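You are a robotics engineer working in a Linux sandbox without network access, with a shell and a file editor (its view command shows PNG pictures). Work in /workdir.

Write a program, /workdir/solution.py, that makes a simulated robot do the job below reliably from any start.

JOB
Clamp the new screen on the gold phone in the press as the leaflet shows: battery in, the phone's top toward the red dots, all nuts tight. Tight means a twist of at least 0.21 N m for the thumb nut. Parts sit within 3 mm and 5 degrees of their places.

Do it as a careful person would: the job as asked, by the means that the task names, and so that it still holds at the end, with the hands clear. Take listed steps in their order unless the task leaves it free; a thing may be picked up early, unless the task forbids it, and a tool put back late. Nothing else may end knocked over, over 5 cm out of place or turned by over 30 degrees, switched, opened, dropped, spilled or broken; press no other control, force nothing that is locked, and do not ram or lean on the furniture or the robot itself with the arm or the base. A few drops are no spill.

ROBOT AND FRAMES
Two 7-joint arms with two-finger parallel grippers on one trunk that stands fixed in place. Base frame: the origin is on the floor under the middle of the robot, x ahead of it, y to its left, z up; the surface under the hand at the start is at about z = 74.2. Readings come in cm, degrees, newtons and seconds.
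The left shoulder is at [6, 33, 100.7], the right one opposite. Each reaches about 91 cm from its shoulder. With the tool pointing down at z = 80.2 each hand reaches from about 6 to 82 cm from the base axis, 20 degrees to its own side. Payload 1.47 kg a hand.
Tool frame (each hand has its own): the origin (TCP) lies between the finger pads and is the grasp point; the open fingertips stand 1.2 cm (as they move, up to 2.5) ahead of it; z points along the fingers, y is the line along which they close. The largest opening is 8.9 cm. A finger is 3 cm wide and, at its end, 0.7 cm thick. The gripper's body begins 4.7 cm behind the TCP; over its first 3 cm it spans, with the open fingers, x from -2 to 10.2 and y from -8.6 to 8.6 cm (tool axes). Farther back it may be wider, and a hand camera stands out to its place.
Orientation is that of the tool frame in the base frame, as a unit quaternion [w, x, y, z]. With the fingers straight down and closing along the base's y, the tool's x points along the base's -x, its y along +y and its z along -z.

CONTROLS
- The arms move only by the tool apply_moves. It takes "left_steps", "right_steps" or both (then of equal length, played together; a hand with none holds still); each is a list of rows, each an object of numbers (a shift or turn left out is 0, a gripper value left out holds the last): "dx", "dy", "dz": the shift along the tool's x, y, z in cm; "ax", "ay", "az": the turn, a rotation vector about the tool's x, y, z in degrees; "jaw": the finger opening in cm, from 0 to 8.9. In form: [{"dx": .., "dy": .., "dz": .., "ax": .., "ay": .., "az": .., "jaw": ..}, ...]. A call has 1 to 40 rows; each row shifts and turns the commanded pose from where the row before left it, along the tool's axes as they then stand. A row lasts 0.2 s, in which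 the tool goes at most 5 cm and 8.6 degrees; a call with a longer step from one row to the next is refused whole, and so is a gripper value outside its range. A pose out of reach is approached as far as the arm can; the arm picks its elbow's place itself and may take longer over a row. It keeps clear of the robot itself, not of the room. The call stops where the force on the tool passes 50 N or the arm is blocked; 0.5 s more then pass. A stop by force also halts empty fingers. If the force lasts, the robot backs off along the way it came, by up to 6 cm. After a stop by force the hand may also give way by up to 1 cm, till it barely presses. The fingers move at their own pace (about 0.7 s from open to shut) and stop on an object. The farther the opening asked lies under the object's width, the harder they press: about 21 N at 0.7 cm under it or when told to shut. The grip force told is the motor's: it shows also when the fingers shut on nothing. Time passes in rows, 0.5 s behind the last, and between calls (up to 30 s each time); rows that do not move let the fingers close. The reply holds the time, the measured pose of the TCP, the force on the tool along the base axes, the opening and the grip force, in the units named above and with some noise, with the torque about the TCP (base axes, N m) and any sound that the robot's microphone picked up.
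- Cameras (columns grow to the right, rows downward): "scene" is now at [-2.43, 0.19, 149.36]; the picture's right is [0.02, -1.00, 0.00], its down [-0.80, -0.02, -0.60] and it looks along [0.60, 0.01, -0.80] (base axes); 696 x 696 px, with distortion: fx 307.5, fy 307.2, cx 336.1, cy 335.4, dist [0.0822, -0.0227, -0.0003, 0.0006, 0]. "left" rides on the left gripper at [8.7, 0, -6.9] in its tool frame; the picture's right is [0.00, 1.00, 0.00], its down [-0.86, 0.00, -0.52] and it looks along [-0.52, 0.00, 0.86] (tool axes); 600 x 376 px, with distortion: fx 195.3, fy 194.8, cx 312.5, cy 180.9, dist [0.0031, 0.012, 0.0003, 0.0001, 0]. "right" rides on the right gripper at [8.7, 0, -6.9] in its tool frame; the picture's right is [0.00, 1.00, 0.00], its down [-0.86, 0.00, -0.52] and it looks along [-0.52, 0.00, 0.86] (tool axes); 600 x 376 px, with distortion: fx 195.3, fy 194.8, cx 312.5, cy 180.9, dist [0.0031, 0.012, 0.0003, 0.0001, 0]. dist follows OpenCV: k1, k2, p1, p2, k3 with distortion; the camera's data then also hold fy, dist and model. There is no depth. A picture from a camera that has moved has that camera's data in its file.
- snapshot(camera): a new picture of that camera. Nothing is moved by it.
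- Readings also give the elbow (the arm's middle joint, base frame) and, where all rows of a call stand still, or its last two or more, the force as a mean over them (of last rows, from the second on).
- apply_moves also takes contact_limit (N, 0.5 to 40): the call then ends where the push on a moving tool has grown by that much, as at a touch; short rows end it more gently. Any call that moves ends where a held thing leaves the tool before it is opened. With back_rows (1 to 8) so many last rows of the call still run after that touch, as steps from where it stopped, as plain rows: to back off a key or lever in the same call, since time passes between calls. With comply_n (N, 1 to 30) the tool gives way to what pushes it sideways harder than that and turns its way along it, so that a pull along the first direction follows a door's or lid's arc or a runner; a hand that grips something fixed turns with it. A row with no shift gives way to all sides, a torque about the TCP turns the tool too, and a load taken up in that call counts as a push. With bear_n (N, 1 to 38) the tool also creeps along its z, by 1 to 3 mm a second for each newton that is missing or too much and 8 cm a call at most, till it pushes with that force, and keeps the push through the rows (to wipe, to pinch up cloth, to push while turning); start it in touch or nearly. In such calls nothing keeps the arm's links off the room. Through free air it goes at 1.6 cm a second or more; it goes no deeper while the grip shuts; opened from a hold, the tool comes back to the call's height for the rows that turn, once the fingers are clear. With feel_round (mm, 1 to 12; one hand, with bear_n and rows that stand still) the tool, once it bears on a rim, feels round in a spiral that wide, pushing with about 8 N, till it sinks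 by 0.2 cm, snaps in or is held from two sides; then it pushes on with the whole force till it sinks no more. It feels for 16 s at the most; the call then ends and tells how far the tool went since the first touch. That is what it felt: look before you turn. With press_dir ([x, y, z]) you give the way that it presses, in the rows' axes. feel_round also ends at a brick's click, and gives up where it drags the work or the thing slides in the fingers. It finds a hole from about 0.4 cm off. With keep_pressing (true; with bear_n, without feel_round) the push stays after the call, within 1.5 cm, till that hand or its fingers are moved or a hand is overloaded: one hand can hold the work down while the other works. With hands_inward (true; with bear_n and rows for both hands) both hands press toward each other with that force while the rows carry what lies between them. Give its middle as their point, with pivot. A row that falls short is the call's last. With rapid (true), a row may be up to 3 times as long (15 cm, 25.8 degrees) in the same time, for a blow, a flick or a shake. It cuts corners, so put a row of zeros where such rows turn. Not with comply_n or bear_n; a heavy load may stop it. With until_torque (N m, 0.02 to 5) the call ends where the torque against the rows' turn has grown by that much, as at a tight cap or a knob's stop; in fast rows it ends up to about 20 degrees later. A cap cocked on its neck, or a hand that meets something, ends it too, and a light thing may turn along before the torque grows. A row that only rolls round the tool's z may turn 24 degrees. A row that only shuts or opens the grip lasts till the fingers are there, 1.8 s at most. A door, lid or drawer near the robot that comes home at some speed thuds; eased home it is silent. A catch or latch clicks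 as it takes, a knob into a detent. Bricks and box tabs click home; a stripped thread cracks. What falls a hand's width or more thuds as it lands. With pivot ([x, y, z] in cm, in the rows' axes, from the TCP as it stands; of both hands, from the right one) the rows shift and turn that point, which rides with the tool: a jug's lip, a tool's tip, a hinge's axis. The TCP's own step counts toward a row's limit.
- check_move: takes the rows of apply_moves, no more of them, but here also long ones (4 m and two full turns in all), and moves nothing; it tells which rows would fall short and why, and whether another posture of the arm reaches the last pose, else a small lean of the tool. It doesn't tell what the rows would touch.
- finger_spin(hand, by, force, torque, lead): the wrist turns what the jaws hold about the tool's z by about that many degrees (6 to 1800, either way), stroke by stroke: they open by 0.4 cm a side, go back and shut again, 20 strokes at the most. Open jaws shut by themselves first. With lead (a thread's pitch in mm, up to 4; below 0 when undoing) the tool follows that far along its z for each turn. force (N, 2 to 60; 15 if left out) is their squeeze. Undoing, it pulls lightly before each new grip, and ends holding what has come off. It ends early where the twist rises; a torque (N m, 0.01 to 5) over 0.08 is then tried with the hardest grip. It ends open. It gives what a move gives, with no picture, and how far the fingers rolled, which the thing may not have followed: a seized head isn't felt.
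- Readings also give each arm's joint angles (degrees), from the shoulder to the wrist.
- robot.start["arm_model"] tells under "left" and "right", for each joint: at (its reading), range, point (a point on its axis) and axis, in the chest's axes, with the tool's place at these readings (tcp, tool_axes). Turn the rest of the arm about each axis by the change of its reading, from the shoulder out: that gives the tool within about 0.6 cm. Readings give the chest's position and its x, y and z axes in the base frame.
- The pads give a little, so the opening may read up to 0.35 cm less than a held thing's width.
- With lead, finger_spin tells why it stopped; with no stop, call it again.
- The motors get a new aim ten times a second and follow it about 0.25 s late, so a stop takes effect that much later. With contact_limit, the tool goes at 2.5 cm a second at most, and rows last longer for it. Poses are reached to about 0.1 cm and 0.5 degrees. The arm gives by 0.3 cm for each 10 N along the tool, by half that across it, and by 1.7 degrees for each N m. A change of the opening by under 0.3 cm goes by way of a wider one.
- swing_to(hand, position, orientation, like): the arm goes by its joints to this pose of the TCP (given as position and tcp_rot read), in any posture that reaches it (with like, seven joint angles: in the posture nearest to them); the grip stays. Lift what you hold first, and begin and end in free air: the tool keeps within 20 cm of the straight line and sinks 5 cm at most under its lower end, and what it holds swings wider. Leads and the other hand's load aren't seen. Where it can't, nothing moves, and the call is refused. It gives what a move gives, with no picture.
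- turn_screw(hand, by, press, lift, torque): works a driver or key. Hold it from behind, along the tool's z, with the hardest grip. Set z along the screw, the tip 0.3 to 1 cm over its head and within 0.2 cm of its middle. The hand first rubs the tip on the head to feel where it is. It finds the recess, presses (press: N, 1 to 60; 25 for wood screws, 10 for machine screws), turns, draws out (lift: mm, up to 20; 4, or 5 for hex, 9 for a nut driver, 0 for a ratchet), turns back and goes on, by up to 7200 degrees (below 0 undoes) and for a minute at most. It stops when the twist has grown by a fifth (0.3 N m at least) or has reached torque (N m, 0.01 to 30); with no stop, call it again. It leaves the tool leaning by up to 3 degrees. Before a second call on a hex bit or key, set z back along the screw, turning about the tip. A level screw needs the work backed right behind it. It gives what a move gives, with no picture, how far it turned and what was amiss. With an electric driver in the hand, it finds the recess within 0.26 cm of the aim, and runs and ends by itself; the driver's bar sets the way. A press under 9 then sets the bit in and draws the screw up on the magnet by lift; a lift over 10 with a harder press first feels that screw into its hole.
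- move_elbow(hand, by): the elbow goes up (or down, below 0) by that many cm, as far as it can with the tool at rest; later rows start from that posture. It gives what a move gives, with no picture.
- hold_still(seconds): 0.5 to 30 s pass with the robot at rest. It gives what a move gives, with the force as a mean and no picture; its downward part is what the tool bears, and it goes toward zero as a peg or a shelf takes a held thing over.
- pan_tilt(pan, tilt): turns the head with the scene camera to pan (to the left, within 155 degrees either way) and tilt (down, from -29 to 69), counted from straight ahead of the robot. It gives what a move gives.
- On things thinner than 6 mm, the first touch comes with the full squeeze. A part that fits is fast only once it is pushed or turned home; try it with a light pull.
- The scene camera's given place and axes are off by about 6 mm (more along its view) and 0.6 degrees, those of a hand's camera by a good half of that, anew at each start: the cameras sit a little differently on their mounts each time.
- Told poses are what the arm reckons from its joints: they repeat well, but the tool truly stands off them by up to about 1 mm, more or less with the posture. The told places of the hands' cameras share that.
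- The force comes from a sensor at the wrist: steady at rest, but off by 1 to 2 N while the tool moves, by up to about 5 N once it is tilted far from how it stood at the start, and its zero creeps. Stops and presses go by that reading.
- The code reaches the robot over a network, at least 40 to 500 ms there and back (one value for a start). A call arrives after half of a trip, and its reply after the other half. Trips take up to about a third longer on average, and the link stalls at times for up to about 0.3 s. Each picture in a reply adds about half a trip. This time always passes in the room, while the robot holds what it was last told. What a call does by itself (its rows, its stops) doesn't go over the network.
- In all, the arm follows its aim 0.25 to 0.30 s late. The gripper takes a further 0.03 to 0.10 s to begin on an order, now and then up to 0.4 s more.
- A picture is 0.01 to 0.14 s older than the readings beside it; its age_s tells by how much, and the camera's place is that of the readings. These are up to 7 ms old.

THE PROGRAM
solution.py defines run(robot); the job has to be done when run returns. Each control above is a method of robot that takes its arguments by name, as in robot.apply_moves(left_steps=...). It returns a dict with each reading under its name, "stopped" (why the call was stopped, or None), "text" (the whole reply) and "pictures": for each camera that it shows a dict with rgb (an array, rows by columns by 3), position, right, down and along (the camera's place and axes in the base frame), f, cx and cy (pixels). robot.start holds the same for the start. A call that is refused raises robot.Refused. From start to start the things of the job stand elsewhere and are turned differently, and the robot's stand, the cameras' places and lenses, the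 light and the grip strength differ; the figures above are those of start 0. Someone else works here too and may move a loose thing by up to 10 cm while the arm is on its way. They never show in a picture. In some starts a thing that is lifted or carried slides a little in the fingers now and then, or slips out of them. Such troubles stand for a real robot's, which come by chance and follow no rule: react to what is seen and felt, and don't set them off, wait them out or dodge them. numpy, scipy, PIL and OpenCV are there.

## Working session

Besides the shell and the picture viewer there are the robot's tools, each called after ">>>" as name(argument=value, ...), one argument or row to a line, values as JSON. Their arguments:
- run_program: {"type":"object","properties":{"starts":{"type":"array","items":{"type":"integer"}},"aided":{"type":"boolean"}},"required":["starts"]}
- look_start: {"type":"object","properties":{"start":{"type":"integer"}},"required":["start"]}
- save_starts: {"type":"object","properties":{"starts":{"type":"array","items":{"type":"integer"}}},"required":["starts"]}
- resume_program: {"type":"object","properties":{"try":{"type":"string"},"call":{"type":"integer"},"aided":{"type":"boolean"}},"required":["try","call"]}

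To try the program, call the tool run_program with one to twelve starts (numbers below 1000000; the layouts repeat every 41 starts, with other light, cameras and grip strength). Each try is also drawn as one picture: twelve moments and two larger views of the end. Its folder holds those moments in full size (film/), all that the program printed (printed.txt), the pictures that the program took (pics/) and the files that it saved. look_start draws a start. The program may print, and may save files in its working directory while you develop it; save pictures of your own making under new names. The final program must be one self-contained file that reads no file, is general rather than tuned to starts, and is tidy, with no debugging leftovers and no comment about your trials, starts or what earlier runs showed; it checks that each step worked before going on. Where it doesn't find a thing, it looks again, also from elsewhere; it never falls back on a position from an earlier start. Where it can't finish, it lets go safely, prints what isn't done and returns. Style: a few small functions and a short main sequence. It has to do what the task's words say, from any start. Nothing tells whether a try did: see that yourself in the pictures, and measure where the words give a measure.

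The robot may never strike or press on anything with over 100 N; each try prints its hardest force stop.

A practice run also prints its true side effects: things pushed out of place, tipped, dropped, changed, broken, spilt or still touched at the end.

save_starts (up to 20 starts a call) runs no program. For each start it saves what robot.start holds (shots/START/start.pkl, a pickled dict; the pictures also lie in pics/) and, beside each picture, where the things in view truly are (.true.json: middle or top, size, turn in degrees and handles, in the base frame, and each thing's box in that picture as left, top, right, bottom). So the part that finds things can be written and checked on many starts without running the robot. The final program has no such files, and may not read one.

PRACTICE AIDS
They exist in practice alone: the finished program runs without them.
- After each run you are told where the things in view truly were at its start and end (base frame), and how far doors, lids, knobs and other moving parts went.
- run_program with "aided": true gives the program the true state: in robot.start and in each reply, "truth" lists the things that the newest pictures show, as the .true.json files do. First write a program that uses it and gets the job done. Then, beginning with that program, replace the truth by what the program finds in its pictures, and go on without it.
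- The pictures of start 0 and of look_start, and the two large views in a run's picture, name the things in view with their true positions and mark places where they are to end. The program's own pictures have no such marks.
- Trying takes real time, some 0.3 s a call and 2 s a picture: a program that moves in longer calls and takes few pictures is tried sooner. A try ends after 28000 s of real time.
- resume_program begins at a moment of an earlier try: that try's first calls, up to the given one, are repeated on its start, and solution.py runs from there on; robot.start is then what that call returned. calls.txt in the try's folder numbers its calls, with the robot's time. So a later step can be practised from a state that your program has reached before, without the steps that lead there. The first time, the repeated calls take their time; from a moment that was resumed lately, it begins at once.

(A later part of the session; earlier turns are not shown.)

```bash
cd /workdir && cat src/f_plan.py src/g_steps.py
```

```text
# ---------------------------------------------------------------- choosing a grip

# For each shape: (direction of the tool's x, place on the part, width, depth of the fingertips, cost).
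HOLDS = {STOP: [(0, 0, 0, 2.4, 1.5, 0), (90, 0, 0.3, 7.4, 1.5, 1)],
         **{shape: [(0, x, 0, 5.84, depth, abs(x)) for x in (0, 1, -1, 3, -3, 4.5, -4.5)]
            for shape, depth in ((PAD, 0.7), (PHONE, 0.75), (SCREEN, 0.6), (PLATE, 0.9))},
         BATTERY: [(0, x, 0, 3.35, 0.5, abs(x)) for x in (0, 1.5, -1.5, 3, -3)],
         BAR: [(0, x, 0, 2.0, 0.95, abs(x) / 1.5) for x in (0, 1.5, -1.5, 3.5, -3.5)],
         BUFFER: [(yaw, 0, 0, 1.9, 0.8, 0) for yaw in range(0, 180, 15)],
         NUT: [(yaw, 0, 0, 2.76, 1.15, 0) for yaw in range(0, 180, 15)],
         **{shape: [(90, 0, 0, 7.4, 1.9, 0), (0, 0, 0, 2.3, 1.9, 20)] for shape in TIPPED[STOP]},
         BAR_ON_SIDE: [(0, x, 0, 1.2, 0.6, abs(x) / 1.5) for x in (0, 1.5, -1.5, 3.5, -3.5)],
         BUFFER_ON_RIM: [(90, 0, 0, 1.9, 1.6, 0), (0, 0, 0, 1.0, 0.7, 2)],
         NUT_ON_RIM: [(90, 0, 0, 2.76, 2.5, 0), (0, 0, 0.25, 1.5, 2.0, 20)],
         NUT_HUB_UP: [(yaw, 0, 0, 2.76, 1.35, 0) for yaw in range(0, 180, 15)]}
# (tilt of the hand, how far the pads' middle lies beside the part)
LEANS = [(0, 0), (0, 0.9), (0, -0.9), (8, 0.5), (16, 0.9), (24, 0.9), (32, 1.0), (40, 1.1), (48, 1.2),
         (-10, -0.6), (-20, -0.9), (-30, -0.9)]
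HOVER, FIRST_TURN = 5.0, 200


def leanings(shape, yaw, tool, opening):
    """How far a tipped thing has to drop, and its pose over a point of the bench, when the hand at this pose on it
    has rolled it onto an edge about a level axis at this yaw."""
    _, width, height = shape.size
    for roll, angle in zip(shape.rolls, np.radians(shape.rolls)):
        pose = frame(z=height * np.cos(angle) + width / 2 * abs(np.sin(angle)), yaw=yaw, roll=roll) @ frame(yaw=-yaw)
        drop = max(0, 0.1 - gap(carry_boxes(pose @ tool, hand_boxes(opening)), [box((-50, 50), (-50, 50), (-50, 0))]))
        if drop < 1.4 and lean_of(pose @ tool) < 63:
            yield drop, raised(pose, drop)


class Grip:
    """A way to hold a part. The fingers come at the pose start, opened by room to each side, and hold it at pose,
    both in the part's frame; a bar that they meet askew swings round between them.
    rests are the poses, over a point of the bench, in which they can leave a tipped part to fall right."""

    def __init__(self, shape, hold, side, lean, room, skew):
        (yaw, x, y, self.width, self.depth, cost), (self.tilt, aside) = hold, lean
        height = (1.5 - abs(aside)) * abs(np.sin(np.radians(self.tilt))) - self.depth
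        self.yaw, self.centred = yaw + side, not (self.tilt or aside)
        self.pose = hand_at(x, y, height, self.yaw, self.tilt) @ frame(aside, 0, -tips(self.width))
        self.start = frame(x, y, yaw=skew) @ frame(-x, -y) @ self.pose
        self.opening = min(OPEN, self.width + 2 * room + abs(skew) / 11)
        self.cost = cost + abs(self.tilt) / 10 + (self.tilt < 0) + 1.2 * abs(aside) + 3 * (0.8 - room) + abs(skew) / 7
        rests = sorted(leanings(shape, 0 if shape.period else yaw - 90, self.pose, self.opening), key=lambda r: r[0])
        self.rests = [pose for _, pose in rests]
        self.cost += 4 * rests[0][0] if rests else 20


@functools.cache
def grips_for(shape):
    skews = (0, 22, -22, 45, -45) if shape is BAR else (0,)
    return [Grip(shape, *choice) for choice in itertools.product(HOLDS[shape], (0, 180), LEANS, (0.8, 0.35), skews)]


def awkwardness(arm, tool):
    """How far the wrist is turned from its middle, as a cost."""
    return (wrap(yaw_of(tool) - arm.bearing(tool) / 2) / 110) ** 2


def workable(arm, shape, grip, tool, opening, obstacles, margin=0.12):
    """Whether the hand can come straight down to the tool pose, shut on a part there, and take that away.
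    The less the margin, the more the arm may stretch."""
    states, slack = [(0, opening), (0, grip.width), (HOVER / 2, opening), (HOVER, opening)], 0.6 * (margin < 0)
    body = hand_boxes(opening) + shape.boxes(inv(grip.pose))
    return (all(gap(carry_boxes(raised(tool, height), hand_boxes(jaw)), obstacles) > margin for height, jaw in states)
            and all(arm.posture(raised(tool, height), slack) is not None for height in (0, HOVER))
            and route(arm, raised(tool, 2), arm.home, body, obstacles, slack))


def ways_to_take(bench, thing, pose, grips, margin=0.12):
    """The arms and grips that can take the thing at this pose, the best first. The less the margin, the nearer
    the hand may come to other things, and the more of the thing these may hide from its camera."""
    def cost(way):
        arm, tool = way[0], pose @ way[1].start
        missed = sum(apart(tool, miss) < 1.3 and abs(wrap(yaw_of(tool) - yaw_of(miss), 180)) < 25
                     for miss in thing.misses)
        return way[1].cost + awkwardness(arm, tool) + 0.3 * (arm.sign * (pose[1, 3] + 4) < 0) + 2.5 * missed

    obstacles = bench.boxes(thing)
    as_it_lies = min(0.0, gap(thing.shape.boxes(pose), obstacles)) - 0.01
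    for arm, grip in sorted(itertools.product(bench.arms, grips), key=cost):
        tool = pose @ grip.start
        hidden = screened(carry(pose, thing.shape.points), carry(raised(tool, HOVER), LENS), obstacles).mean()
        if (hidden < 0.4 - margin and gap(thing.shape.boxes(tool @ inv(grip.pose)), obstacles) > as_it_lies
                and workable(arm, thing.shape, grip, tool, grip.opening, obstacles, margin)):
            yield arm, grip


def best_turn(bench, arm, thing, grip, seat):
    """The seat, turned to the likeness of it that suits the hand best; None if none suits it."""
    obstacles = bench.boxes(thing, *(other for other in bench.placed if other.shape in FLATS))
    lead = frame(yaw=-FIRST_TURN / 2 * (thing.shape is NUT))
    turned = sorted((seat @ frame(yaw=yaw) for yaw in range(0, 360, thing.shape.period or 15)),
                    key=lambda pose: awkwardness(arm, pose @ lead @ grip.pose))
    return next((pose for pose in turned
                 if workable(arm, thing.shape, grip, pose @ grip.pose, grip.width + 0.8, obstacles)), None)


def direct_way(bench, thing, pose, seat_for):
    """The arm, grip and seat's pose with which the thing goes from this pose to its seat, or None."""
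    grips = [grip for grip in grips_for(thing.shape)
             if grip.centred or thing.shape is not NUT and abs(grip.tilt) <= 16]
    for arm, grip in itertools.islice(ways_to_take(bench, thing, pose, grips), 24):
        if seat_for(arm, grip) is not None:
            return arm, grip, seat_for(arm, grip)
    return None


def free_spots(bench, thing):
    """Places where the thing can be put down to be gripped anew; roomy ones that both hands reach come first."""
    def room(spot):
        return gap([box((-reach, reach), (-reach, reach), (0, 9), frame(*spot[:2, 3], -1))], obstacles)

    def cost(spot):
        reached = sum(arm.posture(hand_at(*spot[:2, 3], 2, arm.bearing(spot))) is not None for arm in bench.arms)
        return apart(spot, frame(-8, -10)) / 12 - room(spot) - 3 * reached

    obstacles, reach = bench.boxes(thing)[1:], thing.shape.size[0] / 2 + 1
    spots = [frame(x, y, (TABLE + MAT) / 2)
             for x in range(-26, 15, 4) for y in range(-35, 18, 4) if x < -16 or y < 0]
    return sorted((spot for spot in spots if room(spot) > 0), key=cost)


def ways_to_park(bench, arm, thing, grip):
    """Poses at which this grip can put the thing down. A flat one goes back onto the ribs of its board;
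    a tipped one is set on an edge, leaning so far that it falls back onto its flat side."""
    goals = [thing.berth, thing.berth @ frame(yaw=180)] * (thing.shape in FLATS)
    goals += [spot @ frame(yaw=arm.bearing(spot) + yaw - grip.yaw) @ rest for spot in free_spots(bench, thing)
              for yaw in (0, 45, -45, 90, -90) for rest in grip.rests or [frame(z=thing.shape.height)]]
    obstacles = bench.boxes(thing)
    return (goal for goal in goals if workable(arm, thing.shape, grip, goal @ grip.pose, grip.width + 0.8, obstacles))


def plan(bench, thing, seat):
    """An arm, a grip, a goal and whether that is the seat; if not, it is a spot from which the seat can be reached."""
    seat_for = functools.cache(lambda arm, grip: best_turn(bench, arm, thing, grip, seat))
    tipped = thing.shape is not thing.kind
    way = not tipped and direct_way(bench, thing, thing.pose, seat_for)
    if way:
        return *way, True
    grips = grips_for(thing.shape)
    for margin in (0.12, -0.3, -0.7):
        for arm, grip in itertools.islice(ways_to_take(bench, thing, thing.pose, grips, margin), 6):
            for goal in itertools.islice(ways_to_park(bench, arm, thing, grip), 20):
                if tipped or direct_way(bench, thing, goal, seat_for):
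                    return arm, grip, goal, False
    raise Trouble(f"no grip reaches the {thing.shape.name}")
# ---------------------------------------------------------------- taking and placing

SEARCH = [(0, 0), (0, 0), (0.1, 0), (-0.1, 0), (0, 0.1), (0, -0.1), (0.1, 0.1), (-0.1, -0.1), (0.1, -0.1), (-0.1, 0.1)]
BATTERY_TOP, NUT_TOP, PITCH = 1.0, 6.55, 1.25
TIGHT, VERY_TIGHT = 0.22, 0.3


def find_again(bench, views, thing, span):
    """Corrects the thing's pose by close views; tells whether it still lies about there."""
    guesses = [thing.pose] + [pose for _, pose in detect(views[-1], thing.shape, thing.pose, (span, span), 9, 0.1)]
    pose, quality = best_fit(views, thing.shape, guesses, (0.4, 0.4, 0.15, 3, 1.5, 1.5), bench.boxes(thing))
    if found := enough(thing.shape, quality, 0.55) and plausible(views[0], thing.shape, pose):
        thing.pose = thing.shape.settled(pose)
    return found


def take(bench, arm, thing, grip):
    """Grips the thing and lifts it a little; gives its pose in the tool's frame."""
    def over(height):
        return raised(thing.pose @ grip.start, height)

    def missed(reason):
        thing.misses.append(over(0))
        return Trouble(reason)

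    arm.jaw(grip.opening)
    travel(bench, arm, over(HOVER))
    views = []
    for span, start, end, step, limit in ((1.5, HOVER, grip.depth + 0.5, 0.5, 5), (0.6, grip.depth + 0.4, 0, 0.2, 3)):
        views.append(arm.look())
        if not find_again(bench, views, thing, span):
            raise missed(f"the {thing.shape.name} is not where it was seen")
        arm.align(over(start), exactly=not end)
        if arm.lower((over(end)[2, 3], step), limit=limit):
            arm.move(raised(arm.aim, max(0.0, tips(grip.width) - tips(grip.opening) - 0.15)))
        if arm.pose[2, 3] > over(end + max(0.55 * grip.depth, grip.depth - 0.5))[2, 3]:
            raise missed(f"something is in the way to the {thing.shape.name}")
    arm.jaw(grip.width - 0.8)
    if not -0.5 < arm.width - grip.width < 0.25:
        arm.jaw(grip.opening)
        raise missed(f"the fingers did not get the {thing.shape.name}")
    off, arm.grip = inv(arm.pose) @ thing.pose @ grip.start, grip
    arm.move(raised(arm.aim, 2), 0.5)
    return frame(off[0, 3], 0, off[2, 3], pitch=turn_of(off)[1]) @ inv(grip.pose)


def in_hand(view, thing, held, grip):
    """The held thing's pose in the tool's frame, as the view shows it; it may have slid or swung between the pads."""
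    def shifted(slide, sink, swing):
        return view.tool @ held @ frame(yaw=grip.yaw) @ frame(slide, 0, -sink, pitch=swing) @ frame(yaw=-grip.yaw)

    shape = PLATE_OVER_PAD if thing.shape is PLATE else thing.shape
    spread = (0.3, 0.1, 0.1 if shape.period else 0.04, 0.5, 1.5, 0.5)
    pose, quality = fit([view], shape, shifted(0, 0, 0), spread, yaw=grip.yaw)
    if quality < 0.7:
        starts = itertools.product((0, 0.4, -0.4, 0.8, -0.8, 1.2, -1.2), (0, 0.3), (0, 8, -8, 16, -16, 24, -24))
        pose, quality = best_fit([view], shape, itertools.starmap(shifted, starts), spread, yaw=grip.yaw)
    off = inv(view.tool) @ pose @ grip.pose
    slide, swing = (0.4, 6) if thing.shape is NUT else (1.3, 9)
    if not enough(thing.shape, quality, 0.5) or abs(off[0, 3]) > slide or abs(turn_of(off)[1]) > swing:
        raise Trouble(f"the {thing.shape.name} has moved in the fingers")
    return inv(view.tool) @ pose


def press_in(bench, view, blinds=()):
    """Where the view shows the press: the arm's reckoning differs a little from posture to posture."""
    blinds = [*blinds, *POSTS, *(b for thing in bench.placed for b in thing.boxes)]
    return fit([view], PRESS, np.eye(4), (0.1, 0.1, 0.05, 0.2, 0.01, 0.01), blinds, reaches=(3, 2, 1.5))[0]


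def let_go(arm):
    """Opens the fingers and draws them up along the part's sides."""
    grip, arm.grip = arm.grip, None
    arm.jaw(grip.width + 0.8)
    arm.move(arm.aim @ frame(*(1 + grip.depth) * arm.aim[2, :3] * (1, 0, 1)), 0.7)


def drop_in(arm, shape, z, entry):
    """Lowers the tool to the height z, the part's guides beginning entry above that; tells whether it got there."""
    slack = 1.0 if shape is BATTERY else np.clip(entry - 0.5, 0.15, 1.0)
    touched = arm.lower((z + entry - 0.3, 0.1), (z + 0.6, 0.4), (z - 0.1, 0.1))
    if touched and shape not in FLATS and arm.pose[2, 3] > z + slack:
        arm.bear([{}] * 3, feel_round=4 if shape is BUFFER else 3)
        touched = arm.pose[2, 3] < z + slack or arm.lower((z - 0.1, 0.15))
        slack = entry - 0.8 if shape is BUFFER else slack
    return not touched or arm.pose[2, 3] < z + slack


def start_thread(arm, held, z):
    """Feels the nut onto the stud's tip and gives it a first turn; tells whether a light pull then meets the thread."""
    arm.lower((z - 0.8, 0.1))
    arm.bear([{}] * 3, feel_round=3)
    turn = dict(zip(("ax", "ay", "az"), (-8 * arm.pose[2, :3]).round(2).tolist()))
    arm.bear([turn] * (FIRST_TURN // 8), pivot=carry(held, (0, 0, -1.2)).round(2).tolist())
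    arm.move(raised(arm.aim, 0.1))
    stopped = arm.glide(arm.between(arm.aim, raised(arm.aim, 0.6), 0.1), contact_limit=3)
    return bool(stopped) and arm.loaded


def insert(bench, arm, thing, held, seat, guides):
    """Brings the held thing over its guides, whose top is at the given height, and into them."""
    entry = guides + thing.shape.height - seat[2, 3]
    travel(bench, arm, raised(seat, entry + 0.8) @ inv(held), thing, thing.shape.boxes(held))
    for offset in SEARCH[:None if thing.shape in FLATS else 4]:
        view = arm.look()
        held = in_hand(view, thing, held, arm.grip)
        goal = press_in(bench, view, thing.shape.boxes(view.tool @ held)) @ frame(*offset) @ seat @ inv(held)
        arm.align(raised(goal, entry + 0.4))
        z, start = goal[2, 3], arm.aim
        if start_thread(arm, held, z + entry) if thing.shape is NUT else drop_in(arm, thing.shape, z, entry):
            return
        if not arm.loaded:
            raise Trouble(f"the {thing.shape.name} has left the fingers")
        sunk = z + entry - arm.pose[2, 3]
        if thing.shape in (STOP, BAR, BUFFER) and abs(sunk) < 0.9:
            held = inv(arm.pose) @ raised(arm.pose @ held, sunk)
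        arm.rise_to(start[2, 3])
        arm.move(start)
    raise Trouble(f"the {thing.shape.name} does not go in")


def put_down(bench, arm, thing, goal, held, load):
    """Sets the held thing down at about this pose, by touch."""
    tool = goal @ inv(held)
    travel(bench, arm, raised(tool, 2), thing, load)
    arm.lower((tool[2, 3] + 0.6, 0.3), (tool[2, 3] - 0.6, 0.15))
    thing.pose = goal
    let_go(arm)


def bring(bench, thing, seat, guides):
    """One trip with the thing; tells whether that was to its seat, and not only to a handier place."""
    arm, grip, goal, direct = plan(bench, thing, seat)
    held = take(bench, arm, thing, grip)
    if direct:
        insert(bench, arm, thing, held, goal, guides)
        thing.pose = goal
        let_go(arm)
    else:
        put_down(bench, arm, thing, goal, held, thing.shape.boxes(held))
        if thing.shape is not thing.kind:
            look_for(bench, thing)
    return direct


def recover(bench, thing):
    """Puts the thing down if a hand still holds it, unfolds a wrist that is bent backward, and looks for the thing."""
    for arm in bench.arms:
        if arm.grip and arm.loaded:
            goal, held = next(ways_to_park(bench, arm, thing, arm.grip), thing.berth), inv(arm.grip.pose)
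            put_down(bench, arm, thing, goal, held, thing.shape.boxes(frame(z=1.5) @ held))
        elif arm.grip:
            thing.pose, arm.grip = arm.pose, None
        if arm.joints[5] < 0:
            arm.glide(arm.between(arm.aim, raised(arm.aim, 15)))
            arm.swing(arm.home)
    look_for(bench, thing)


# ---------------------------------------------------------------- finishing and checking a step

def hand_over(bench, thing, opening):
    """Brings an upright hand, opened so far, over a thing in the press; the hand that is there is taken first."""
    arm = bench.busy
    if apart(arm.pose, thing.pose) > 2 or lean_of(arm.pose) > 7:
        grips = [grip for grip in grips_for(thing.shape) if grip.centred]
        arm, grip = next(ways_to_take(bench, thing, level(thing.pose), grips, -0.7), (None, None))
        if arm is None:
            raise Trouble(f"no hand gets over the {thing.shape.name}")
        arm.jaw(opening)
        travel(bench, arm, raised(level(thing.pose) @ grip.pose, grip.depth + 2))
    arm.jaw(opening)
    return arm


def bed_in(bench, battery, seat):
    """Feels whether the battery lies on the floor of its bay. If it does not, the shut fingers slide it toward
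    the bay, and then rub it off the brim."""
    def bedded():
        arm.rise_to(z + 1.2)
        arm.lower((z + 0.8, 0.3), (z - 0.4, 0.1))
        return arm.pose[2, 3] < z + 0.15

    arm, z = hand_over(bench, battery, 0), BATTERY_TOP + tips(0)
    arm.align(hand_at(*battery.pose[:2, 3], z + 1.4, yaw_of(arm.pose)))
    way, down = (seat - battery.pose)[:2, 3] @ arm.pose[:2, :2], bedded()
    if not down and norm(way) > 0.05:
        arm.bear([dict(zip(("dx", "dy"), (0.1 * way / norm(way)).round(2).tolist()))] * int(10 * norm(way) + 2.5))
        down = bedded()
    if not down:
        arm.bear([{}] * 3, feel_round=2)
        down = bedded()
    arm.rise_to(z + 1.4)
    arm.jaw(5)
    if not down:
        raise Trouble("the battery is not down in its bay")


def tighten(bench, nut, seat):
    """Turns the nut on this seat until it is tight, and then a little more, as far as the fingers' hold allows."""
    def spin(by, torque):
        if arm.lower((z, 0.3), limit=5):
            raise Trouble("something is in the way to a thumb nut")
        arm.align(hand_at(*seat[:2, 3], z, yaw_of(arm.pose)))
        stop = arm.call("finger_spin", hand=arm.side, by=by, lead=PITCH, torque=torque)
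        arm.jaw(opening)
        arm.unwind()
        hard = re.search(r"too hard.* ([\d.]+) N m", stop)
        return "torque" in stop or bool(hard) and float(hard[1]) >= TIGHT

    opening, z = NUT.size[0] + 1.4, NUT_TOP - 0.95 + tips(NUT.size[0])
    arm = hand_over(bench, nut, opening)
    arm.align(hand_at(*seat[:2, 3], arm.pose[2, 3], yaw_of(arm.pose)))
    if not any(spin(1800, TIGHT) for _ in range(6)):
        raise Trouble("a thumb nut does not get tight")
    if not spin(720, VERY_TIGHT):
        spin(720, VERY_TIGHT)
    arm.rise_to(z + 2.2)


def miss_of(thing, seat):
    """How far, in cm and degrees, the thing is off its seat, given that it may look the same when turned."""
    off = inv(seat) @ thing.pose
    yaw = wrap(yaw_of(off), thing.shape.period) if thing.shape.period else 0
    return off[:3, 3], np.hypot(yaw, lean_of(off))


def sits(thing, seat):
    shift, turn = miss_of(thing, seat)
    return norm(shift) < 0.3 and turn < 4


def check_seat(bench, thing, seat):
    """Looks whether the thing sits on its seat; the press plate might instead rest with its far end on a stop."""
    arm = bench.busy
    arm.move(raised(arm.aim, 3), 2.5)
    view = arm.look()
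    press = press_in(bench, view, thing.shape.boxes(seat))
    blinds = POSTS + [b for other in bench.placed if other.shape is STOP for b in other.boxes]
    spread = (0.3, 0.3, 0.02 if thing.shape is BATTERY else 0.15, 2, 1, 1)
    away = -np.sign(view.camera[0, 3])
    perches = [frame(away * x, 0, 0.2, pitch=-2 * away) for x in (0.4, 0.8) if thing.shape is PLATE]
    guesses = [press @ seat @ perch for perch in (np.eye(4), *perches)]
    pose, quality = best_fit([view], thing.shape, guesses, spread, blinds)
    thing.pose = inv(press) @ pose
    if quality < 0.4 or not sits(thing, seat):
        raise Trouble(f"the {thing.shape.name} does not sit right")


def fell_in(thing, seat):
    """Whether the thing already lies on its seat, or so near it that bedding it in or tightening it does the rest."""
    shift, turn = miss_of(thing, seat)
    if thing.shape is BATTERY:
        return norm(shift[:2]) < 2.5 and turn < (25 if lean_of(thing.pose) > 3 or shift[2] < 0.32 else 4)
    return sits(thing, seat) or thing.shape is NUT and norm(shift[:2]) < 0.45 and turn < 12


def install(bench, shape, seat, guides):
    """Brings a loose thing of this shape to its seat."""
    if not any(thing.kind is shape for thing in bench.loose):
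        bench.loose.append(Thing(shape, seat, merit=0.0))
    thing = min((thing for thing in bench.loose if thing.kind is shape), key=lambda thing: apart(thing.pose, seat))
    for _ in range(12):
        try:
            if not thing.merit:
                recover(bench, thing)
            there = sits(thing, seat)
            if fell_in(thing, seat) or bring(bench, thing, seat, guides):
                if shape is BATTERY:
                    bed_in(bench, thing, seat)
                if shape is NUT:
                    tighten(bench, thing, seat)
                if not there:
                    check_seat(bench, thing, seat)
                thing.pose = at_height(level(thing.pose), seat[2, 3])
                bench.loose.remove(thing)
                return bench.placed.append(thing)
        except Trouble as trouble:
            print("Trying again:", trouble)
            thing.merit = 0.0
    raise Trouble(f"the {shape.name} is not in place")


def steps(bench):
    """The leaflet's steps as (shape, seat, height of the top of its guides)."""
    for side in (1, -1):
        yield STOP, frame(7.45 * side, 0, STOP_TOP, 90 * side), PIN_TOP
    yield PAD, frame(z=0.5), STOP_TOP
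    yield PHONE, frame(z=1.1), STOP_TOP
    phone = bench.placed[3].pose
    yield BATTERY, frame(*phone[:2, 3], BATTERY_TOP, yaw_of(phone)) @ frame(-0.48, -0.87), 1.4
    for shape, top in ((SCREEN, 1.4), (PAD, 1.9), (PLATE, 2.9)):
        yield shape, frame(z=top), STOP_TOP
    for side in (1, -1):
        yield BAR, frame(3.8 * side, 0, 4.1, 90), STUD_TOP
    for shape, top in ((BUFFER, 5.1), (NUT, NUT_TOP)):
        for x, y in STUDS:
            yield shape, frame(x, y, top), STUD_TOP


def withdraw(bench):
    """Takes both hands up and away; what one still holds, it first sets down under itself."""
    for arm in bench.arms:
        arm.grip = None
        try:
            if arm.loaded:
                arm.lower((TABLE + tips(arm.width), 0.4))
                arm.jaw(arm.width + 1)
            if apart(arm.pose, arm.home) > 2:
                travel(bench, arm, arm.home)
        except Trouble as trouble:
            print(f"The {arm.side} hand is not back:", trouble)


def run(robot):
    bench = Bench(robot)
    try:
        find_press(bench)
        for arm in bench.arms:
            calibrate(bench, arm)
        survey(bench)
        for shape, seat, guides in steps(bench):
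            install(bench, shape, seat, guides)
    except Trouble as trouble:
        missing = [shape.name for shape, count in NEEDED.items()
                 for _ in range(count - sum(thing.kind is shape for thing in bench.placed))]
        print(f"The job is not done: {trouble}. Not yet in place: {', '.join(missing)}.")
    withdraw(bench)
```

>>> run_program(
  starts=[20,27,61,68,62,63,64,66,67,69],
)

```text
start 20: the program ran to its end; ended at 1836 s after 634 calls; force stops 0; side effects: none; picture: runs/044_start20/film.png
truly, at the start (base frame, cm): end stop middle [32.2, -5.2, 75.1], turned -71.0 degrees; end stop middle [38.7, 9.8, 75.1], turned 128.0 degrees; silicone pad middle [49.4, 22.8, 75.8], turned -93.0 degrees; silicone pad middle [65.4, 21.9, 75.8], turned -93.0 degrees; open phone middle [49.9, 31.8, 75.8], turned -93.0 degrees; flat battery pack middle [50.4, 40.8, 75.6], turned -93.0 degrees; new screen middle [65.9, 30.9, 75.7], turned -93.0 degrees; press plate middle [66.4, 39.9, 76.0], turned -93.0 degrees; clamp bar middle [60.7, -28.2, 74.8], turned -180.0 degrees; clamp bar middle [69.7, -4.3, 74.8], turned 29.0 degrees; rubber buffer middle [48.0, -6.0, 74.7], turned -107.0 degrees; rubber buffer middle [60.2, -22.7, 74.7], turned -22.0 degrees; rubber buffer middle [49.9, -19.3, 74.7], turned -167.0 degrees; rubber buffer middle [45.8, -21.6, 74.7], turned 145.0 degrees; thumb nut middle [53.7, -12.3, 74.9], turned -116.0 degrees; thumb nut middle [36.3, -17.3, 74.7], turned 119.0 degrees
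truly, at the end (base frame, cm): end stop middle [51.2, 4.5, 76.5], turned 90.0 degrees; end stop middle [64.9, 4.5, 76.5], turned -90.0 degrees; silicone pad middle [58.1, 4.5, 77.1], turned -90.0 degrees; press plate middle [58.0, 4.5, 77.8], turned -90.0 degrees; clamp bar middle [54.1, 4.6, 78.9], turned -90.0 degrees; clamp bar middle [61.7, 4.5, 78.9], turned 90.0 degrees; rubber buffer middle [61.8, 9.3, 80.0], turned -103.0 degrees; rubber buffer middle [61.7, -0.3, 80.0], turned -7.0 degrees; rubber buffer middle [54.3, -0.3, 80.0], turned -168.0 degrees; rubber buffer middle [54.2, 9.4, 80.0], turned 144.0 degrees; thumb nut middle [61.8, 9.3, 81.2], turned -34.0 degrees; thumb nut middle [54.2, 9.3, 81.2], turned -99.0 degrees; thumb nut middle [54.2, -0.3, 81.2], turned 145.0 degrees; thumb nut middle [61.8, -0.3, 81.2], turned 96.0 degrees; green mended phone middle [50.0, -44.0, 82.2], turned -180.0 degrees; parts board middle [57.9, 31.4, 74.8], turned -93.0 degrees
  !! take: the end stop is not where it was seen
Trying again: the end stop is not where it was seen
 found end stop [-25.13   5.67   0.54 -57.54   0.  ] 0.98 call 107
  !! insert: the held thing has left the fingers
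Trying again: the held thing has left the fingers
  !! look_for: stopped in row 1 (left hand): the held thing left the tool; the commanded pose is now the measured one
Trying again: stopped in row 1 (left hand): the held thing left the tool; the commanded pose is now the measured one
 found end stop [ 7.56  0.07  2.54 90.5   0.  ] 0.93 call 132
  !! insert: stopped in row 13 (right hand): the held thing left the tool; the commanded pose is now the measured one
Trying again: stopped in row 13 (right hand): the held thing left the tool; the commanded pose is now the measured one
 found thumb nut [-15.08  -9.69   0.03  -2.53   0.  ] 1.0 call 589
end call 634 real 3289

start 27: the program ran to its end; ended at 1821 s after 670 calls; force stops 0; side effects: none; picture: runs/044_start27/film.png
truly, at the start (base frame, cm): end stop middle [64.9, -23.5, 75.3], turned -178.0 degrees; end stop middle [76.3, 9.0, 75.3], turned -141.0 degrees; silicone pad middle [52.1, 25.9, 75.7], turned -102.0 degrees; silicone pad middle [67.7, 22.4, 75.7], turned -102.0 degrees; open phone middle [54.0, 34.7, 75.8], turned -102.0 degrees; flat battery pack middle [55.9, 43.4, 75.7], turned -102.0 degrees; new screen middle [69.6, 31.2, 75.6], turned -102.0 degrees; press plate middle [71.6, 40.0, 76.0], turned -102.0 degrees; clamp bar middle [48.0, -1.6, 74.7], turned 169.0 degrees; clamp bar middle [40.4, -11.8, 74.6], turned -95.0 degrees; rubber buffer middle [74.7, -11.9, 74.7], turned 60.0 degrees; rubber buffer middle [58.8, -4.2, 74.7], turned -25.0 degrees; rubber buffer middle [76.5, -22.2, 74.7], turned 80.0 degrees; rubber buffer middle [58.7, -17.4, 74.7], turned -105.0 degrees; thumb nut middle [62.8, -11.7, 74.9], turned -78.0 degrees; thumb nut middle [67.6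, -0.9, 74.9], turned 14.0 degrees
truly, at the end (base frame, cm): end stop middle [56.2, 9.5, 76.5], turned 90.0 degrees; end stop middle [69.9, 9.5, 76.5], turned -90.0 degrees; press plate middle [63.0, 9.5, 77.8], turned -90.0 degrees; clamp bar middle [66.7, 9.4, 78.9], turned 90.0 degrees; clamp bar middle [59.2, 9.6, 78.9], turned -90.0 degrees; rubber buffer middle [66.8, 4.7, 80.0], turned 59.0 degrees; rubber buffer middle [59.2, 14.4, 80.0], turned 89.0 degrees; rubber buffer middle [59.2, 4.8, 80.0], turned -101.0 degrees; thumb nut middle [66.8, 4.7, 81.2], turned 21.0 degrees; thumb nut middle [66.8, 14.3, 81.2], turned 131.0 degrees; thumb nut middle [59.2, 4.7, 81.2], turned -25.0 degrees; thumb nut middle [59.2, 14.3, 81.2], turned 175.0 degrees; green mended phone middle [55.0, -39.0, 82.2], turned -180.0 degrees; purple mended phone middle [59.0, -39.0, 82.2], turned -180.0 degrees; parts board middle [61.8, 32.9, 74.8], turned -102.0 degrees; red mended phone middle [63.0, -39.0, 82.2], turned -180.0 degrees
  !! take: stopped in row 4 (right hand): the held thing left the tool; the commanded pose is now the measured one
Trying again: stopped in row 4 (right hand): the held thing left the tool; the commanded pose is now the measured one
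 found end stop [  1.74 -33.51   1.25   0.46   0.  ] 0.86 call 122
  !! insert: stopped in row 7 (left hand): the held thing left the tool; the commanded pose is now the measured one
Trying again: stopped in row 7 (left hand): the held thing left the tool; the commanded pose is now the measured one
 found thumb nut [  4.11 -11.03   0.33  -0.5    0.  ] 0.98 call 426
end call 670 real 2779

start 61: the program ran to its end; ended at 1511 s after 581 calls; force stops 0; side effects: none; picture: runs/044_start61/film.png
truly, at the start (base frame, cm): end stop middle [32.2, -5.2, 75.1], turned -71.0 degrees; end stop middle [38.7, 9.8, 75.1], turned 128.0 degrees; silicone pad middle [49.4, 22.8, 75.8], turned -93.0 degrees; silicone pad middle [65.4, 21.9, 75.8], turned -93.0 degrees; open phone middle [49.9, 31.8, 75.8], turned -93.0 degrees; flat battery pack middle [50.4, 40.8, 75.6], turned -93.0 degrees; new screen middle [65.9, 30.9, 75.7], turned -93.0 degrees; press plate middle [66.4, 39.9, 76.0], turned -93.0 degrees; clamp bar middle [60.7, -28.2, 74.8], turned -180.0 degrees; clamp bar middle [69.7, -4.3, 74.8], turned 29.0 degrees; rubber buffer middle [48.0, -6.0, 74.7], turned -107.0 degrees; rubber buffer middle [60.2, -22.7, 74.7], turned -22.0 degrees; rubber buffer middle [49.9, -19.3, 74.7], turned -167.0 degrees; rubber buffer middle [45.8, -21.6, 74.7], turned 145.0 degrees; thumb nut middle [53.7, -12.3, 74.9], turned -116.0 degrees; thumb nut middle [36.3, -17.3, 74.7], turned 119.0 degrees
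truly, at the end (base frame, cm): end stop middle [51.2, 4.5, 76.5], turned 90.0 degrees; end stop middle [64.8, 4.5, 76.5], turned -90.0 degrees; press plate middle [58.0, 4.5, 77.8], turned -90.0 degrees; clamp bar middle [54.3, 4.6, 78.9], turned -90.0 degrees; clamp bar middle [61.9, 4.5, 78.9], turned 90.0 degrees; rubber buffer middle [61.8, 9.4, 80.0], turned -104.0 degrees; rubber buffer middle [61.8, -0.3, 80.0], turned -7.0 degrees; rubber buffer middle [54.2, -0.3, 80.0], turned -168.0 degrees; rubber buffer middle [54.2, 9.3, 80.0], turned 144.0 degrees; thumb nut middle [61.8, 9.3, 81.2], turned -30.0 degrees; thumb nut middle [54.2, 9.3, 81.2], turned -167.0 degrees; thumb nut middle [54.2, -0.3, 81.2], turned 145.0 degrees; thumb nut middle [61.8, -0.3, 81.2], turned 99.0 degrees; green mended phone middle [50.0, -44.0, 82.2], turned -180.0 degrees; parts board middle [57.9, 31.4, 74.8], turned -93.0 degrees; purple mended phone middle [54.0, -44.0, 82.2], turned -180.0 degrees
Trying again: the silicone pad does not sit right
 found silicone pad [-0.01 -0.02  0.41 -0.12  0.  ] 0.99 call 162
end call 581 real 2421

start 68: the program ran to its end; ended at 1611 s after 650 calls; force stops 0; side effects: none; picture: runs/044_start68/film.png
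truly, at the start (base frame, cm): end stop middle [64.9, -23.5, 75.3], turned -178.0 degrees; end stop middle [76.3, 9.0, 75.3], turned -141.0 degrees; silicone pad middle [52.1, 25.9, 75.7], turned -102.0 degrees; silicone pad middle [67.7, 22.4, 75.7], turned -102.0 degrees; open phone middle [54.0, 34.7, 75.8], turned -102.0 degrees; flat battery pack middle [55.9, 43.4, 75.7], turned -102.0 degrees; new screen middle [69.6, 31.2, 75.6], turned -102.0 degrees; press plate middle [71.6, 40.0, 76.0], turned -102.0 degrees; clamp bar middle [48.0, -1.6, 74.7], turned 169.0 degrees; clamp bar middle [40.4, -11.8, 74.6], turned -95.0 degrees; rubber buffer middle [74.7, -11.9, 74.7], turned 60.0 degrees; rubber buffer middle [58.8, -4.2, 74.7], turned -25.0 degrees; rubber buffer middle [76.5, -22.2, 74.7], turned 80.0 degrees; rubber buffer middle [58.7, -17.4, 74.7], turned -105.0 degrees; thumb nut middle [62.8, -11.7, 74.9], turned -78.0 degrees; thumb nut middle [67.6, -0.9, 74.9], turned 14.0 degrees
truly, at the end (base frame, cm): end stop middle [56.2, 9.5, 76.5], turned 90.0 degrees; end stop middle [69.9, 9.5, 76.5], turned -90.0 degrees; press plate middle [63.1, 9.5, 77.8], turned -90.0 degrees; clamp bar middle [66.8, 9.4, 78.9], turned 90.0 degrees; clamp bar middle [59.3, 9.6, 78.9], turned -90.0 degrees; rubber buffer middle [59.2, 14.3, 80.0], turned 93.0 degrees; rubber buffer middle [59.3, 4.7, 80.0], turned -100.0 degrees; thumb nut middle [66.8, 4.7, 81.2], turned 9.0 degrees; thumb nut middle [66.8, 14.3, 81.2], turned 115.0 degrees; thumb nut middle [59.2, 4.7, 81.2], turned -24.0 degrees; thumb nut middle [59.2, 14.3, 81.2], turned 160.0 degrees; green mended phone middle [55.0, -39.0, 82.2], turned -180.0 degrees; purple mended phone middle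 [59.0, -39.0, 82.2], turned -180.0 degrees; parts board middle [61.8, 32.9, 74.8], turned -102.0 degrees; red mended phone middle [63.0, -39.0, 82.2], turned -180.0 degrees; blue mended phone middle [67.0, -39.0, 82.2], turned -180.0 degrees
  !! take: the end stop is not where it was seen
Trying again: the end stop is not where it was seen
 found end stop [ -3.74 -34.01   1.05   3.83   0.  ] 0.93 call 116
end call 650 real 2486

start 62: the program ran to its end; ended at 1909 s after 615 calls; force stops 0; side effects: none; picture: runs/044_start62/film.png
truly, at the start (base frame, cm): end stop middle [73.5, 2.4, 75.3], turned 84.0 degrees; end stop middle [37.7, -17.4, 75.1], turned -174.0 degrees; silicone pad middle [49.0, 25.4, 75.7], turned -76.0 degrees; silicone pad middle [64.5, 29.3, 75.7], turned -76.0 degrees; open phone middle [46.8, 34.1, 75.8], turned -76.0 degrees; flat battery pack middle [44.6, 42.9, 75.6], turned -76.0 degrees; new screen middle [62.3, 38.1, 75.6], turned -76.0 degrees; press plate middle [60.1, 46.8, 75.9], turned -76.0 degrees; clamp bar middle [66.3, -8.1, 74.8], turned -87.0 degrees; clamp bar middle [60.4, -7.8, 74.8], turned 72.0 degrees; rubber buffer middle [46.1, -25.9, 74.7], turned 106.0 degrees; rubber buffer middle [44.4, -11.4, 74.5], turned 50.0 degrees; rubber buffer middle [79.8, -18.6, 74.5], turned -92.0 degrees; rubber buffer middle [37.0, 0.5, 74.5], turned 153.0 degrees; thumb nut middle [44.5, 5.7, 74.7], turned 138.0 degrees; thumb nut middle [61.0, -20.4, 74.9], turned 110.0 degrees
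truly, at the end (base frame, cm): end stop middle [64.9, 9.5, 76.5], turned -90.0 degrees; end stop middle [51.1, 9.5, 76.5], turned 90.0 degrees; press plate middle [58.1, 9.5, 77.8], turned -90.0 degrees; clamp bar middle [54.2, 9.5, 78.9], turned -91.0 degrees; clamp bar middle [61.7, 9.5, 78.9], turned 90.0 degrees; rubber buffer middle [54.2, 14.2, 80.0], turned 127.0 degrees; rubber buffer middle [54.1, 4.6, 80.0], turned 40.0 degrees; rubber buffer middle [61.8, 4.8, 80.0], turned -91.0 degrees; rubber buffer middle [61.7, 14.3, 80.0], turned 169.0 degrees; thumb nut middle [61.8, 14.3, 81.2], turned -135.0 degrees; thumb nut middle [54.2, 4.7, 81.2], turned -163.0 degrees; thumb nut middle [61.8, 4.7, 81.2], turned 94.0 degrees; thumb nut middle [54.2, 14.3, 81.2], turned -3.0 degrees; green mended phone middle [50.0, -39.0, 82.2], turned -180.0 degrees; parts board middle [54.5, 36.1, 74.8], turned -76.0 degrees; purple mended phone middle [54.0, -39.0, 82.2], turned -180.0 degrees
  !! take: the end stop is not where it was seen
Trying again: the end stop is not where it was seen
 found end stop [ 15.18  -1.78   1.16 -97.73   0.  ] 0.78 call 95
end call 615 real 3314

start 63: the program ran to its end; ended at 1597 s after 618 calls; force stops 0; side effects: none; picture: runs/044_start63/film.png
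truly, at the start (base frame, cm): end stop middle [30.6, -12.9, 75.1], turned -42.0 degrees; end stop middle [53.2, -14.7, 75.3], turned -124.0 degrees; silicone pad middle [41.0, 20.6, 75.6], turned -85.0 degrees; silicone pad middle [56.9, 21.9, 75.7], turned -85.0 degrees; open phone middle [40.3, 29.6, 75.7], turned -85.0 degrees; flat battery pack middle [39.5, 38.6, 75.6], turned -85.0 degrees; new screen middle [56.2, 30.9, 75.6], turned -85.0 degrees; press plate middle [55.5, 39.8, 76.0], turned -85.0 degrees; clamp bar middle [73.7, 11.0, 74.8], turned 87.0 degrees; clamp bar middle [77.1, -25.2, 74.8], turned -60.0 degrees; rubber buffer middle [67.0, -9.8, 74.7], turned 31.0 degrees; rubber buffer middle [64.7, -14.8, 74.7], turned -118.0 degrees; rubber buffer middle [38.6, -1.5, 74.5], turned -165.0 degrees; rubber buffer middle [46.2, -21.5, 74.7], turned 28.0 degrees; thumb nut middle [60.8, -20.3, 74.9], turned -133.0 degrees; thumb nut middle [68.8, -5.4, 74.9], turned 93.0 degrees
truly, at the end (base frame, cm): end stop middle [51.2, 4.5, 76.5], turned 90.0 degrees; end stop middle [64.9, 4.5, 76.5], turned -90.0 degrees; silicone pad middle [58.1, 4.5, 77.1], turned -90.0 degrees; silicone pad middle [58.0, 4.5, 75.6], turned -90.0 degrees; open phone middle [58.1, 4.5, 76.2], turned -90.0 degrees; new screen middle [58.1, 4.5, 76.7], turned -90.0 degrees; press plate middle [58.1, 4.5, 77.8], turned -90.0 degrees; clamp bar middle [61.8, 4.5, 78.9], turned 91.0 degrees; clamp bar middle [54.3, 4.5, 78.9], turned 90.0 degrees; rubber buffer middle [54.1, -0.3, 80.0], turned -167.0 degrees; thumb nut middle [61.8, -0.3, 81.2], turned -33.0 degrees; thumb nut middle [61.8, 9.3, 81.2], turned 179.0 degrees; thumb nut middle [54.2, 9.3, 81.2], turned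 -83.0 degrees; thumb nut middle [54.2, -0.3, 81.2], turned -178.0 degrees; green mended phone middle [50.0, -44.0, 82.2], turned -180.0 degrees; purple mended phone middle [54.0, -44.0, 82.2], turned -180.0 degrees
  !! take: stopped in row 4 (left hand): the held thing left the tool; the commanded pose is now the measured one
Trying again: stopped in row 4 (left hand): the held thing left the tool; the commanded pose is now the measured one
 found end stop [-27.01 -16.77   0.92 138.72   0.  ] 0.91 call 137
end call 618 real 2571

start 64: the program ran to its end; ended at 1682 s after 593 calls; force stops 0; side effects: none; picture: runs/044_start64/film.png
truly, at the start (base frame, cm): end stop middle [68.2, -23.3, 75.3], turned -138.0 degrees; end stop middle [39.3, -40.4, 75.1], turned -68.0 degrees; silicone pad middle [40.4, 12.2, 75.6], turned -104.0 degrees; silicone pad middle [56.0, 8.4, 75.7], turned -104.0 degrees; open phone middle [42.6, 20.9, 75.7], turned -104.0 degrees; flat battery pack middle [44.7, 29.7, 75.6], turned -104.0 degrees; new screen middle [58.1, 17.2, 75.6], turned -104.0 degrees; press plate middle [60.2, 25.9, 76.0], turned -104.0 degrees; clamp bar middle [58.7, -30.6, 74.8], turned -108.0 degrees; clamp bar middle [74.5, -45.8, 74.8], turned 88.0 degrees; rubber buffer middle [35.8, -32.5, 74.5], turned -168.0 degrees; rubber buffer middle [46.9, -16.4, 74.7], turned 122.0 degrees; rubber buffer middle [52.4, -14.3, 74.7], turned 149.0 degrees; rubber buffer middle [68.5, -5.1, 74.7], turned -58.0 degrees; thumb nut middle [50.8, -33.5, 74.9], turned -15.0 degrees; thumb nut middle [37.9, -15.4, 74.7], turned 77.0 degrees
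truly, at the end (base frame, cm): end stop middle [64.9, -5.5, 76.5], turned -90.0 degrees; end stop middle [51.2, -5.5, 76.5], turned 90.0 degrees; press plate middle [58.1, -5.4, 77.8], turned -90.0 degrees; clamp bar middle [61.8, -5.6, 78.9], turned -90.0 degrees; clamp bar middle [54.2, -5.4, 78.9], turned -90.0 degrees; rubber buffer middle [61.8, -10.4, 80.0], turned 140.0 degrees; rubber buffer middle [61.8, -0.8, 80.0], turned -50.0 degrees; thumb nut middle [54.2, -0.7, 81.2], turned 86.0 degrees; thumb nut middle [54.2, -10.3, 81.2], turned 149.0 degrees; thumb nut middle [61.8, -0.7, 81.2], turned 20.0 degrees; thumb nut middle [61.8, -10.3, 81.2], turned 55.0 degrees; green mended phone middle [50.0, -54.0, 82.2], turned -180.0 degrees; purple mended phone middle [54.0, -54.0, 82.2], turned -180.0 degrees; parts board middle [50.3, 19.0, 74.8], turned -104.0 degrees; red mended phone middle [58.0, -54.0, 82.2], turned -180.0 degrees; blue mended phone middle [62.0, -54.0, 82.2], turned -180.0 degrees
end call 593 real 2430

start 66: the program ran to its end; ended at 1802 s after 648 calls; force stops 0; side effects: none; picture: runs/044_start66/film.png
truly, at the start (base frame, cm): end stop middle [71.4, -4.3, 75.3], turned -98.0 degrees; end stop middle [39.1, -22.2, 75.1], turned -19.0 degrees; silicone pad middle [41.7, 15.1, 75.7], turned -108.0 degrees; silicone pad middle [57.0, 10.2, 75.7], turned -108.0 degrees; open phone middle [44.5, 23.7, 75.7], turned -108.0 degrees; flat battery pack middle [47.3, 32.2, 75.6], turned -108.0 degrees; new screen middle [59.7, 18.8, 75.6], turned -108.0 degrees; press plate middle [62.5, 27.3, 76.0], turned -108.0 degrees; clamp bar middle [59.1, -22.9, 74.8], turned 172.0 degrees; clamp bar middle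 [75.4, -34.4, 74.8], turned -24.0 degrees; rubber buffer middle [47.1, -33.3, 74.7], turned -132.0 degrees; rubber buffer middle [65.3, -44.4, 74.7], turned -33.0 degrees; rubber buffer middle [65.6, -16.7, 74.7], turned 103.0 degrees; rubber buffer middle [47.1, -11.8, 74.7], turned -105.0 degrees; thumb nut middle [35.1, -40.5, 74.7], turned 147.0 degrees; thumb nut middle [48.0, -43.2, 74.7], turned -75.0 degrees
truly, at the end (base frame, cm): end stop middle [64.9, -5.5, 76.5], turned -90.0 degrees; end stop middle [51.1, -5.5, 76.5], turned 90.0 degrees; silicone pad middle [58.1, -5.6, 77.1], turned -90.0 degrees; press plate middle [58.0, -5.5, 77.8], turned -90.0 degrees; clamp bar middle [61.8, -5.4, 78.9], turned -90.0 degrees; clamp bar middle [54.3, -5.5, 78.9], turned 90.0 degrees; rubber buffer middle [61.9, -10.3, 80.0], turned -116.0 degrees; rubber buffer middle [61.8, -0.6, 80.0], turned 102.0 degrees; rubber buffer middle [54.3, -10.2, 80.0], turned -99.0 degrees; thumb nut middle [54.2, -0.7, 81.2], turned -127.0 degrees; thumb nut middle [61.8, -10.3, 81.2], turned 8.0 degrees; thumb nut middle [61.8, -0.7, 81.2], turned -29.0 degrees; thumb nut middle [54.2, -10.3, 81.2], turned -55.0 degrees; green mended phone middle [50.0, -54.0, 82.2], turned -180.0 degrees; parts board middle [52.1, 21.2, 74.8], turned -108.0 degrees; purple mended phone middle [54.0, -54.0, 82.2], turned -180.0 degrees
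Trying again: the silicone pad does not sit right
 found silicone pad [-0.05 -0.08  0.4   0.01  0.  ] 0.91 call 161
 found battery [-10.66  37.73   0.41 -18.28   0.  ] 1.0 call 249
end call 648 real 2684

start 67: the program ran to its end; ended at 1907 s after 607 calls; force stops 0; side effects: none; picture: runs/044_start67/film.png
truly, at the start (base frame, cm): end stop middle [50.5, -14.0, 75.3], turned -111.0 degrees; end stop middle [37.8, -0.9, 75.1], turned -145.0 degrees; silicone pad middle [50.1, 15.5, 75.7], turned -88.0 degrees; silicone pad middle [66.1, 15.9, 75.7], turned -88.0 degrees; open phone middle [49.8, 24.5, 75.8], turned -88.0 degrees; flat battery pack middle [49.6, 33.5, 75.7], turned -88.0 degrees; new screen middle [65.8, 24.9, 75.6], turned -88.0 degrees; press plate middle [65.6, 33.9, 76.0], turned -88.0 degrees; clamp bar middle [65.9, -12.5, 74.8], turned -164.0 degrees; clamp bar middle [33.2, -14.3, 74.6], turned -42.0 degrees; rubber buffer middle [71.8, -4.3, 74.7], turned 64.0 degrees; rubber buffer middle [35.8, -30.7, 74.5], turned -89.0 degrees; rubber buffer middle [46.0, 1.5, 74.7], turned 48.0 degrees; rubber buffer middle [59.1, -22.5, 74.7], turned 178.0 degrees; thumb nut middle [46.6, -3.7, 74.9], turned 91.0 degrees; thumb nut middle [69.3, -18.6, 74.9], turned 108.0 degrees
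truly, at the end (base frame, cm): end stop middle [64.9, -0.5, 76.5], turned -90.0 degrees; end stop middle [51.2, -0.5, 76.5], turned 90.0 degrees; press plate middle [58.1, -0.5, 77.8], turned -90.0 degrees; clamp bar middle [61.8, -0.5, 78.9], turned -90.0 degrees; clamp bar middle [54.2, -0.5, 78.9], turned 90.0 degrees; rubber buffer middle [61.9, 4.3, 80.0], turned 65.0 degrees; rubber buffer middle [54.3, 4.4, 80.0], turned -73.0 degrees; rubber buffer middle [54.3, -5.3, 80.0], turned 59.0 degrees; rubber buffer middle [61.8, -5.2, 80.0], turned -167.0 degrees; thumb nut middle [61.8, 4.3, 81.2], turned 166.0 degrees; thumb nut middle [54.2, -5.3, 81.2], turned -167.0 degrees; thumb nut middle [54.2, 4.3, 81.2], turned -168.0 degrees; thumb nut middle [61.8, -5.3, 81.2], turned -159.0 degrees; green mended phone middle [50.0, -49.0, 82.2], turned -180.0 degrees; parts board middle [57.8, 24.7, 74.8], turned -88.0 degrees; purple mended phone middle [54.0, -49.0, 82.2], turned -180.0 degrees
Trying again: the silicone pad does not sit right
 found silicone pad [ 0.16 -0.    0.62  0.29  0.  ] 1.0 call 153
end call 607 real 3059

start 69: the program ran to its end; ended at 1815 s after 688 calls; force stops 0; side effects: none; picture: runs/044_start69/film.png
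truly, at the start (base frame, cm): end stop middle [47.8, 0.1, 75.1], turned -76.0 degrees; end stop middle [76.9, 12.7, 75.3], turned 19.0 degrees; silicone pad middle [53.9, 30.9, 75.7], turned -113.0 degrees; silicone pad middle [68.7, 24.7, 75.7], turned -113.0 degrees; open phone middle [57.4, 39.2, 75.7], turned -113.0 degrees; flat battery pack middle [60.9, 47.5, 75.6], turned -113.0 degrees; new screen middle [72.2, 33.0, 75.6], turned -113.0 degrees; press plate middle [75.7, 41.3, 76.0], turned -113.0 degrees; clamp bar middle [66.2, -12.0, 74.8], turned 63.0 degrees; clamp bar middle [57.0, -23.2, 74.8], turned -12.0 degrees; rubber buffer middle [78.2, -5.5, 74.7], turned -156.0 degrees; rubber buffer middle [53.4, -6.4, 74.7], turned -106.0 degrees; rubber buffer middle [73.9, -30.2, 74.7], turned 148.0 degrees; rubber buffer middle [75.8, -0.6, 74.7], turned -102.0 degrees; thumb nut middle [44.9, -12.1, 74.7], turned 5.0 degrees; thumb nut middle [69.5, -0.6, 74.9], turned -164.0 degrees
truly, at the end (base frame, cm): end stop middle [56.1, 9.5, 76.5], turned 90.0 degrees; end stop middle [69.9, 9.5, 76.5], turned -90.0 degrees; press plate middle [63.0, 9.5, 77.8], turned -90.0 degrees; clamp bar middle [66.8, 9.5, 78.9], turned -90.0 degrees; clamp bar middle [59.1, 9.6, 78.9], turned 90.0 degrees; rubber buffer middle [59.1, 14.3, 80.0], turned 10.0 degrees; rubber buffer middle [66.7, 14.3, 80.0], turned -87.0 degrees; thumb nut middle [59.2, 14.3, 81.2], turned 103.0 degrees; thumb nut middle [59.2, 4.7, 81.2], turned -51.0 degrees; thumb nut middle [66.8, 4.7, 81.2], turned -82.0 degrees; thumb nut middle [66.8, 14.3, 81.2], turned -31.0 degrees; green mended phone middle [55.0, -39.0, 82.2], turned -180.0 degrees; parts board middle [64.8,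 36.1, 74.8], turned -113.0 degrees; purple mended phone middle [59.0, -39.0, 82.2], turned -180.0 degrees; red mended phone middle [63.0, -39.0, 82.2], turned -180.0 degrees; blue mended phone middle [67.0, -39.0, 82.2], turned -180.0 degrees
  !! insert: the rubber buffer has moved in the fingers
Trying again: the rubber buffer has moved in the fingers
 found rubber buffer [ -2.   -14.93  -0.12   2.86   0.  ] 0.83 call 337
end call 688 real 2871
```

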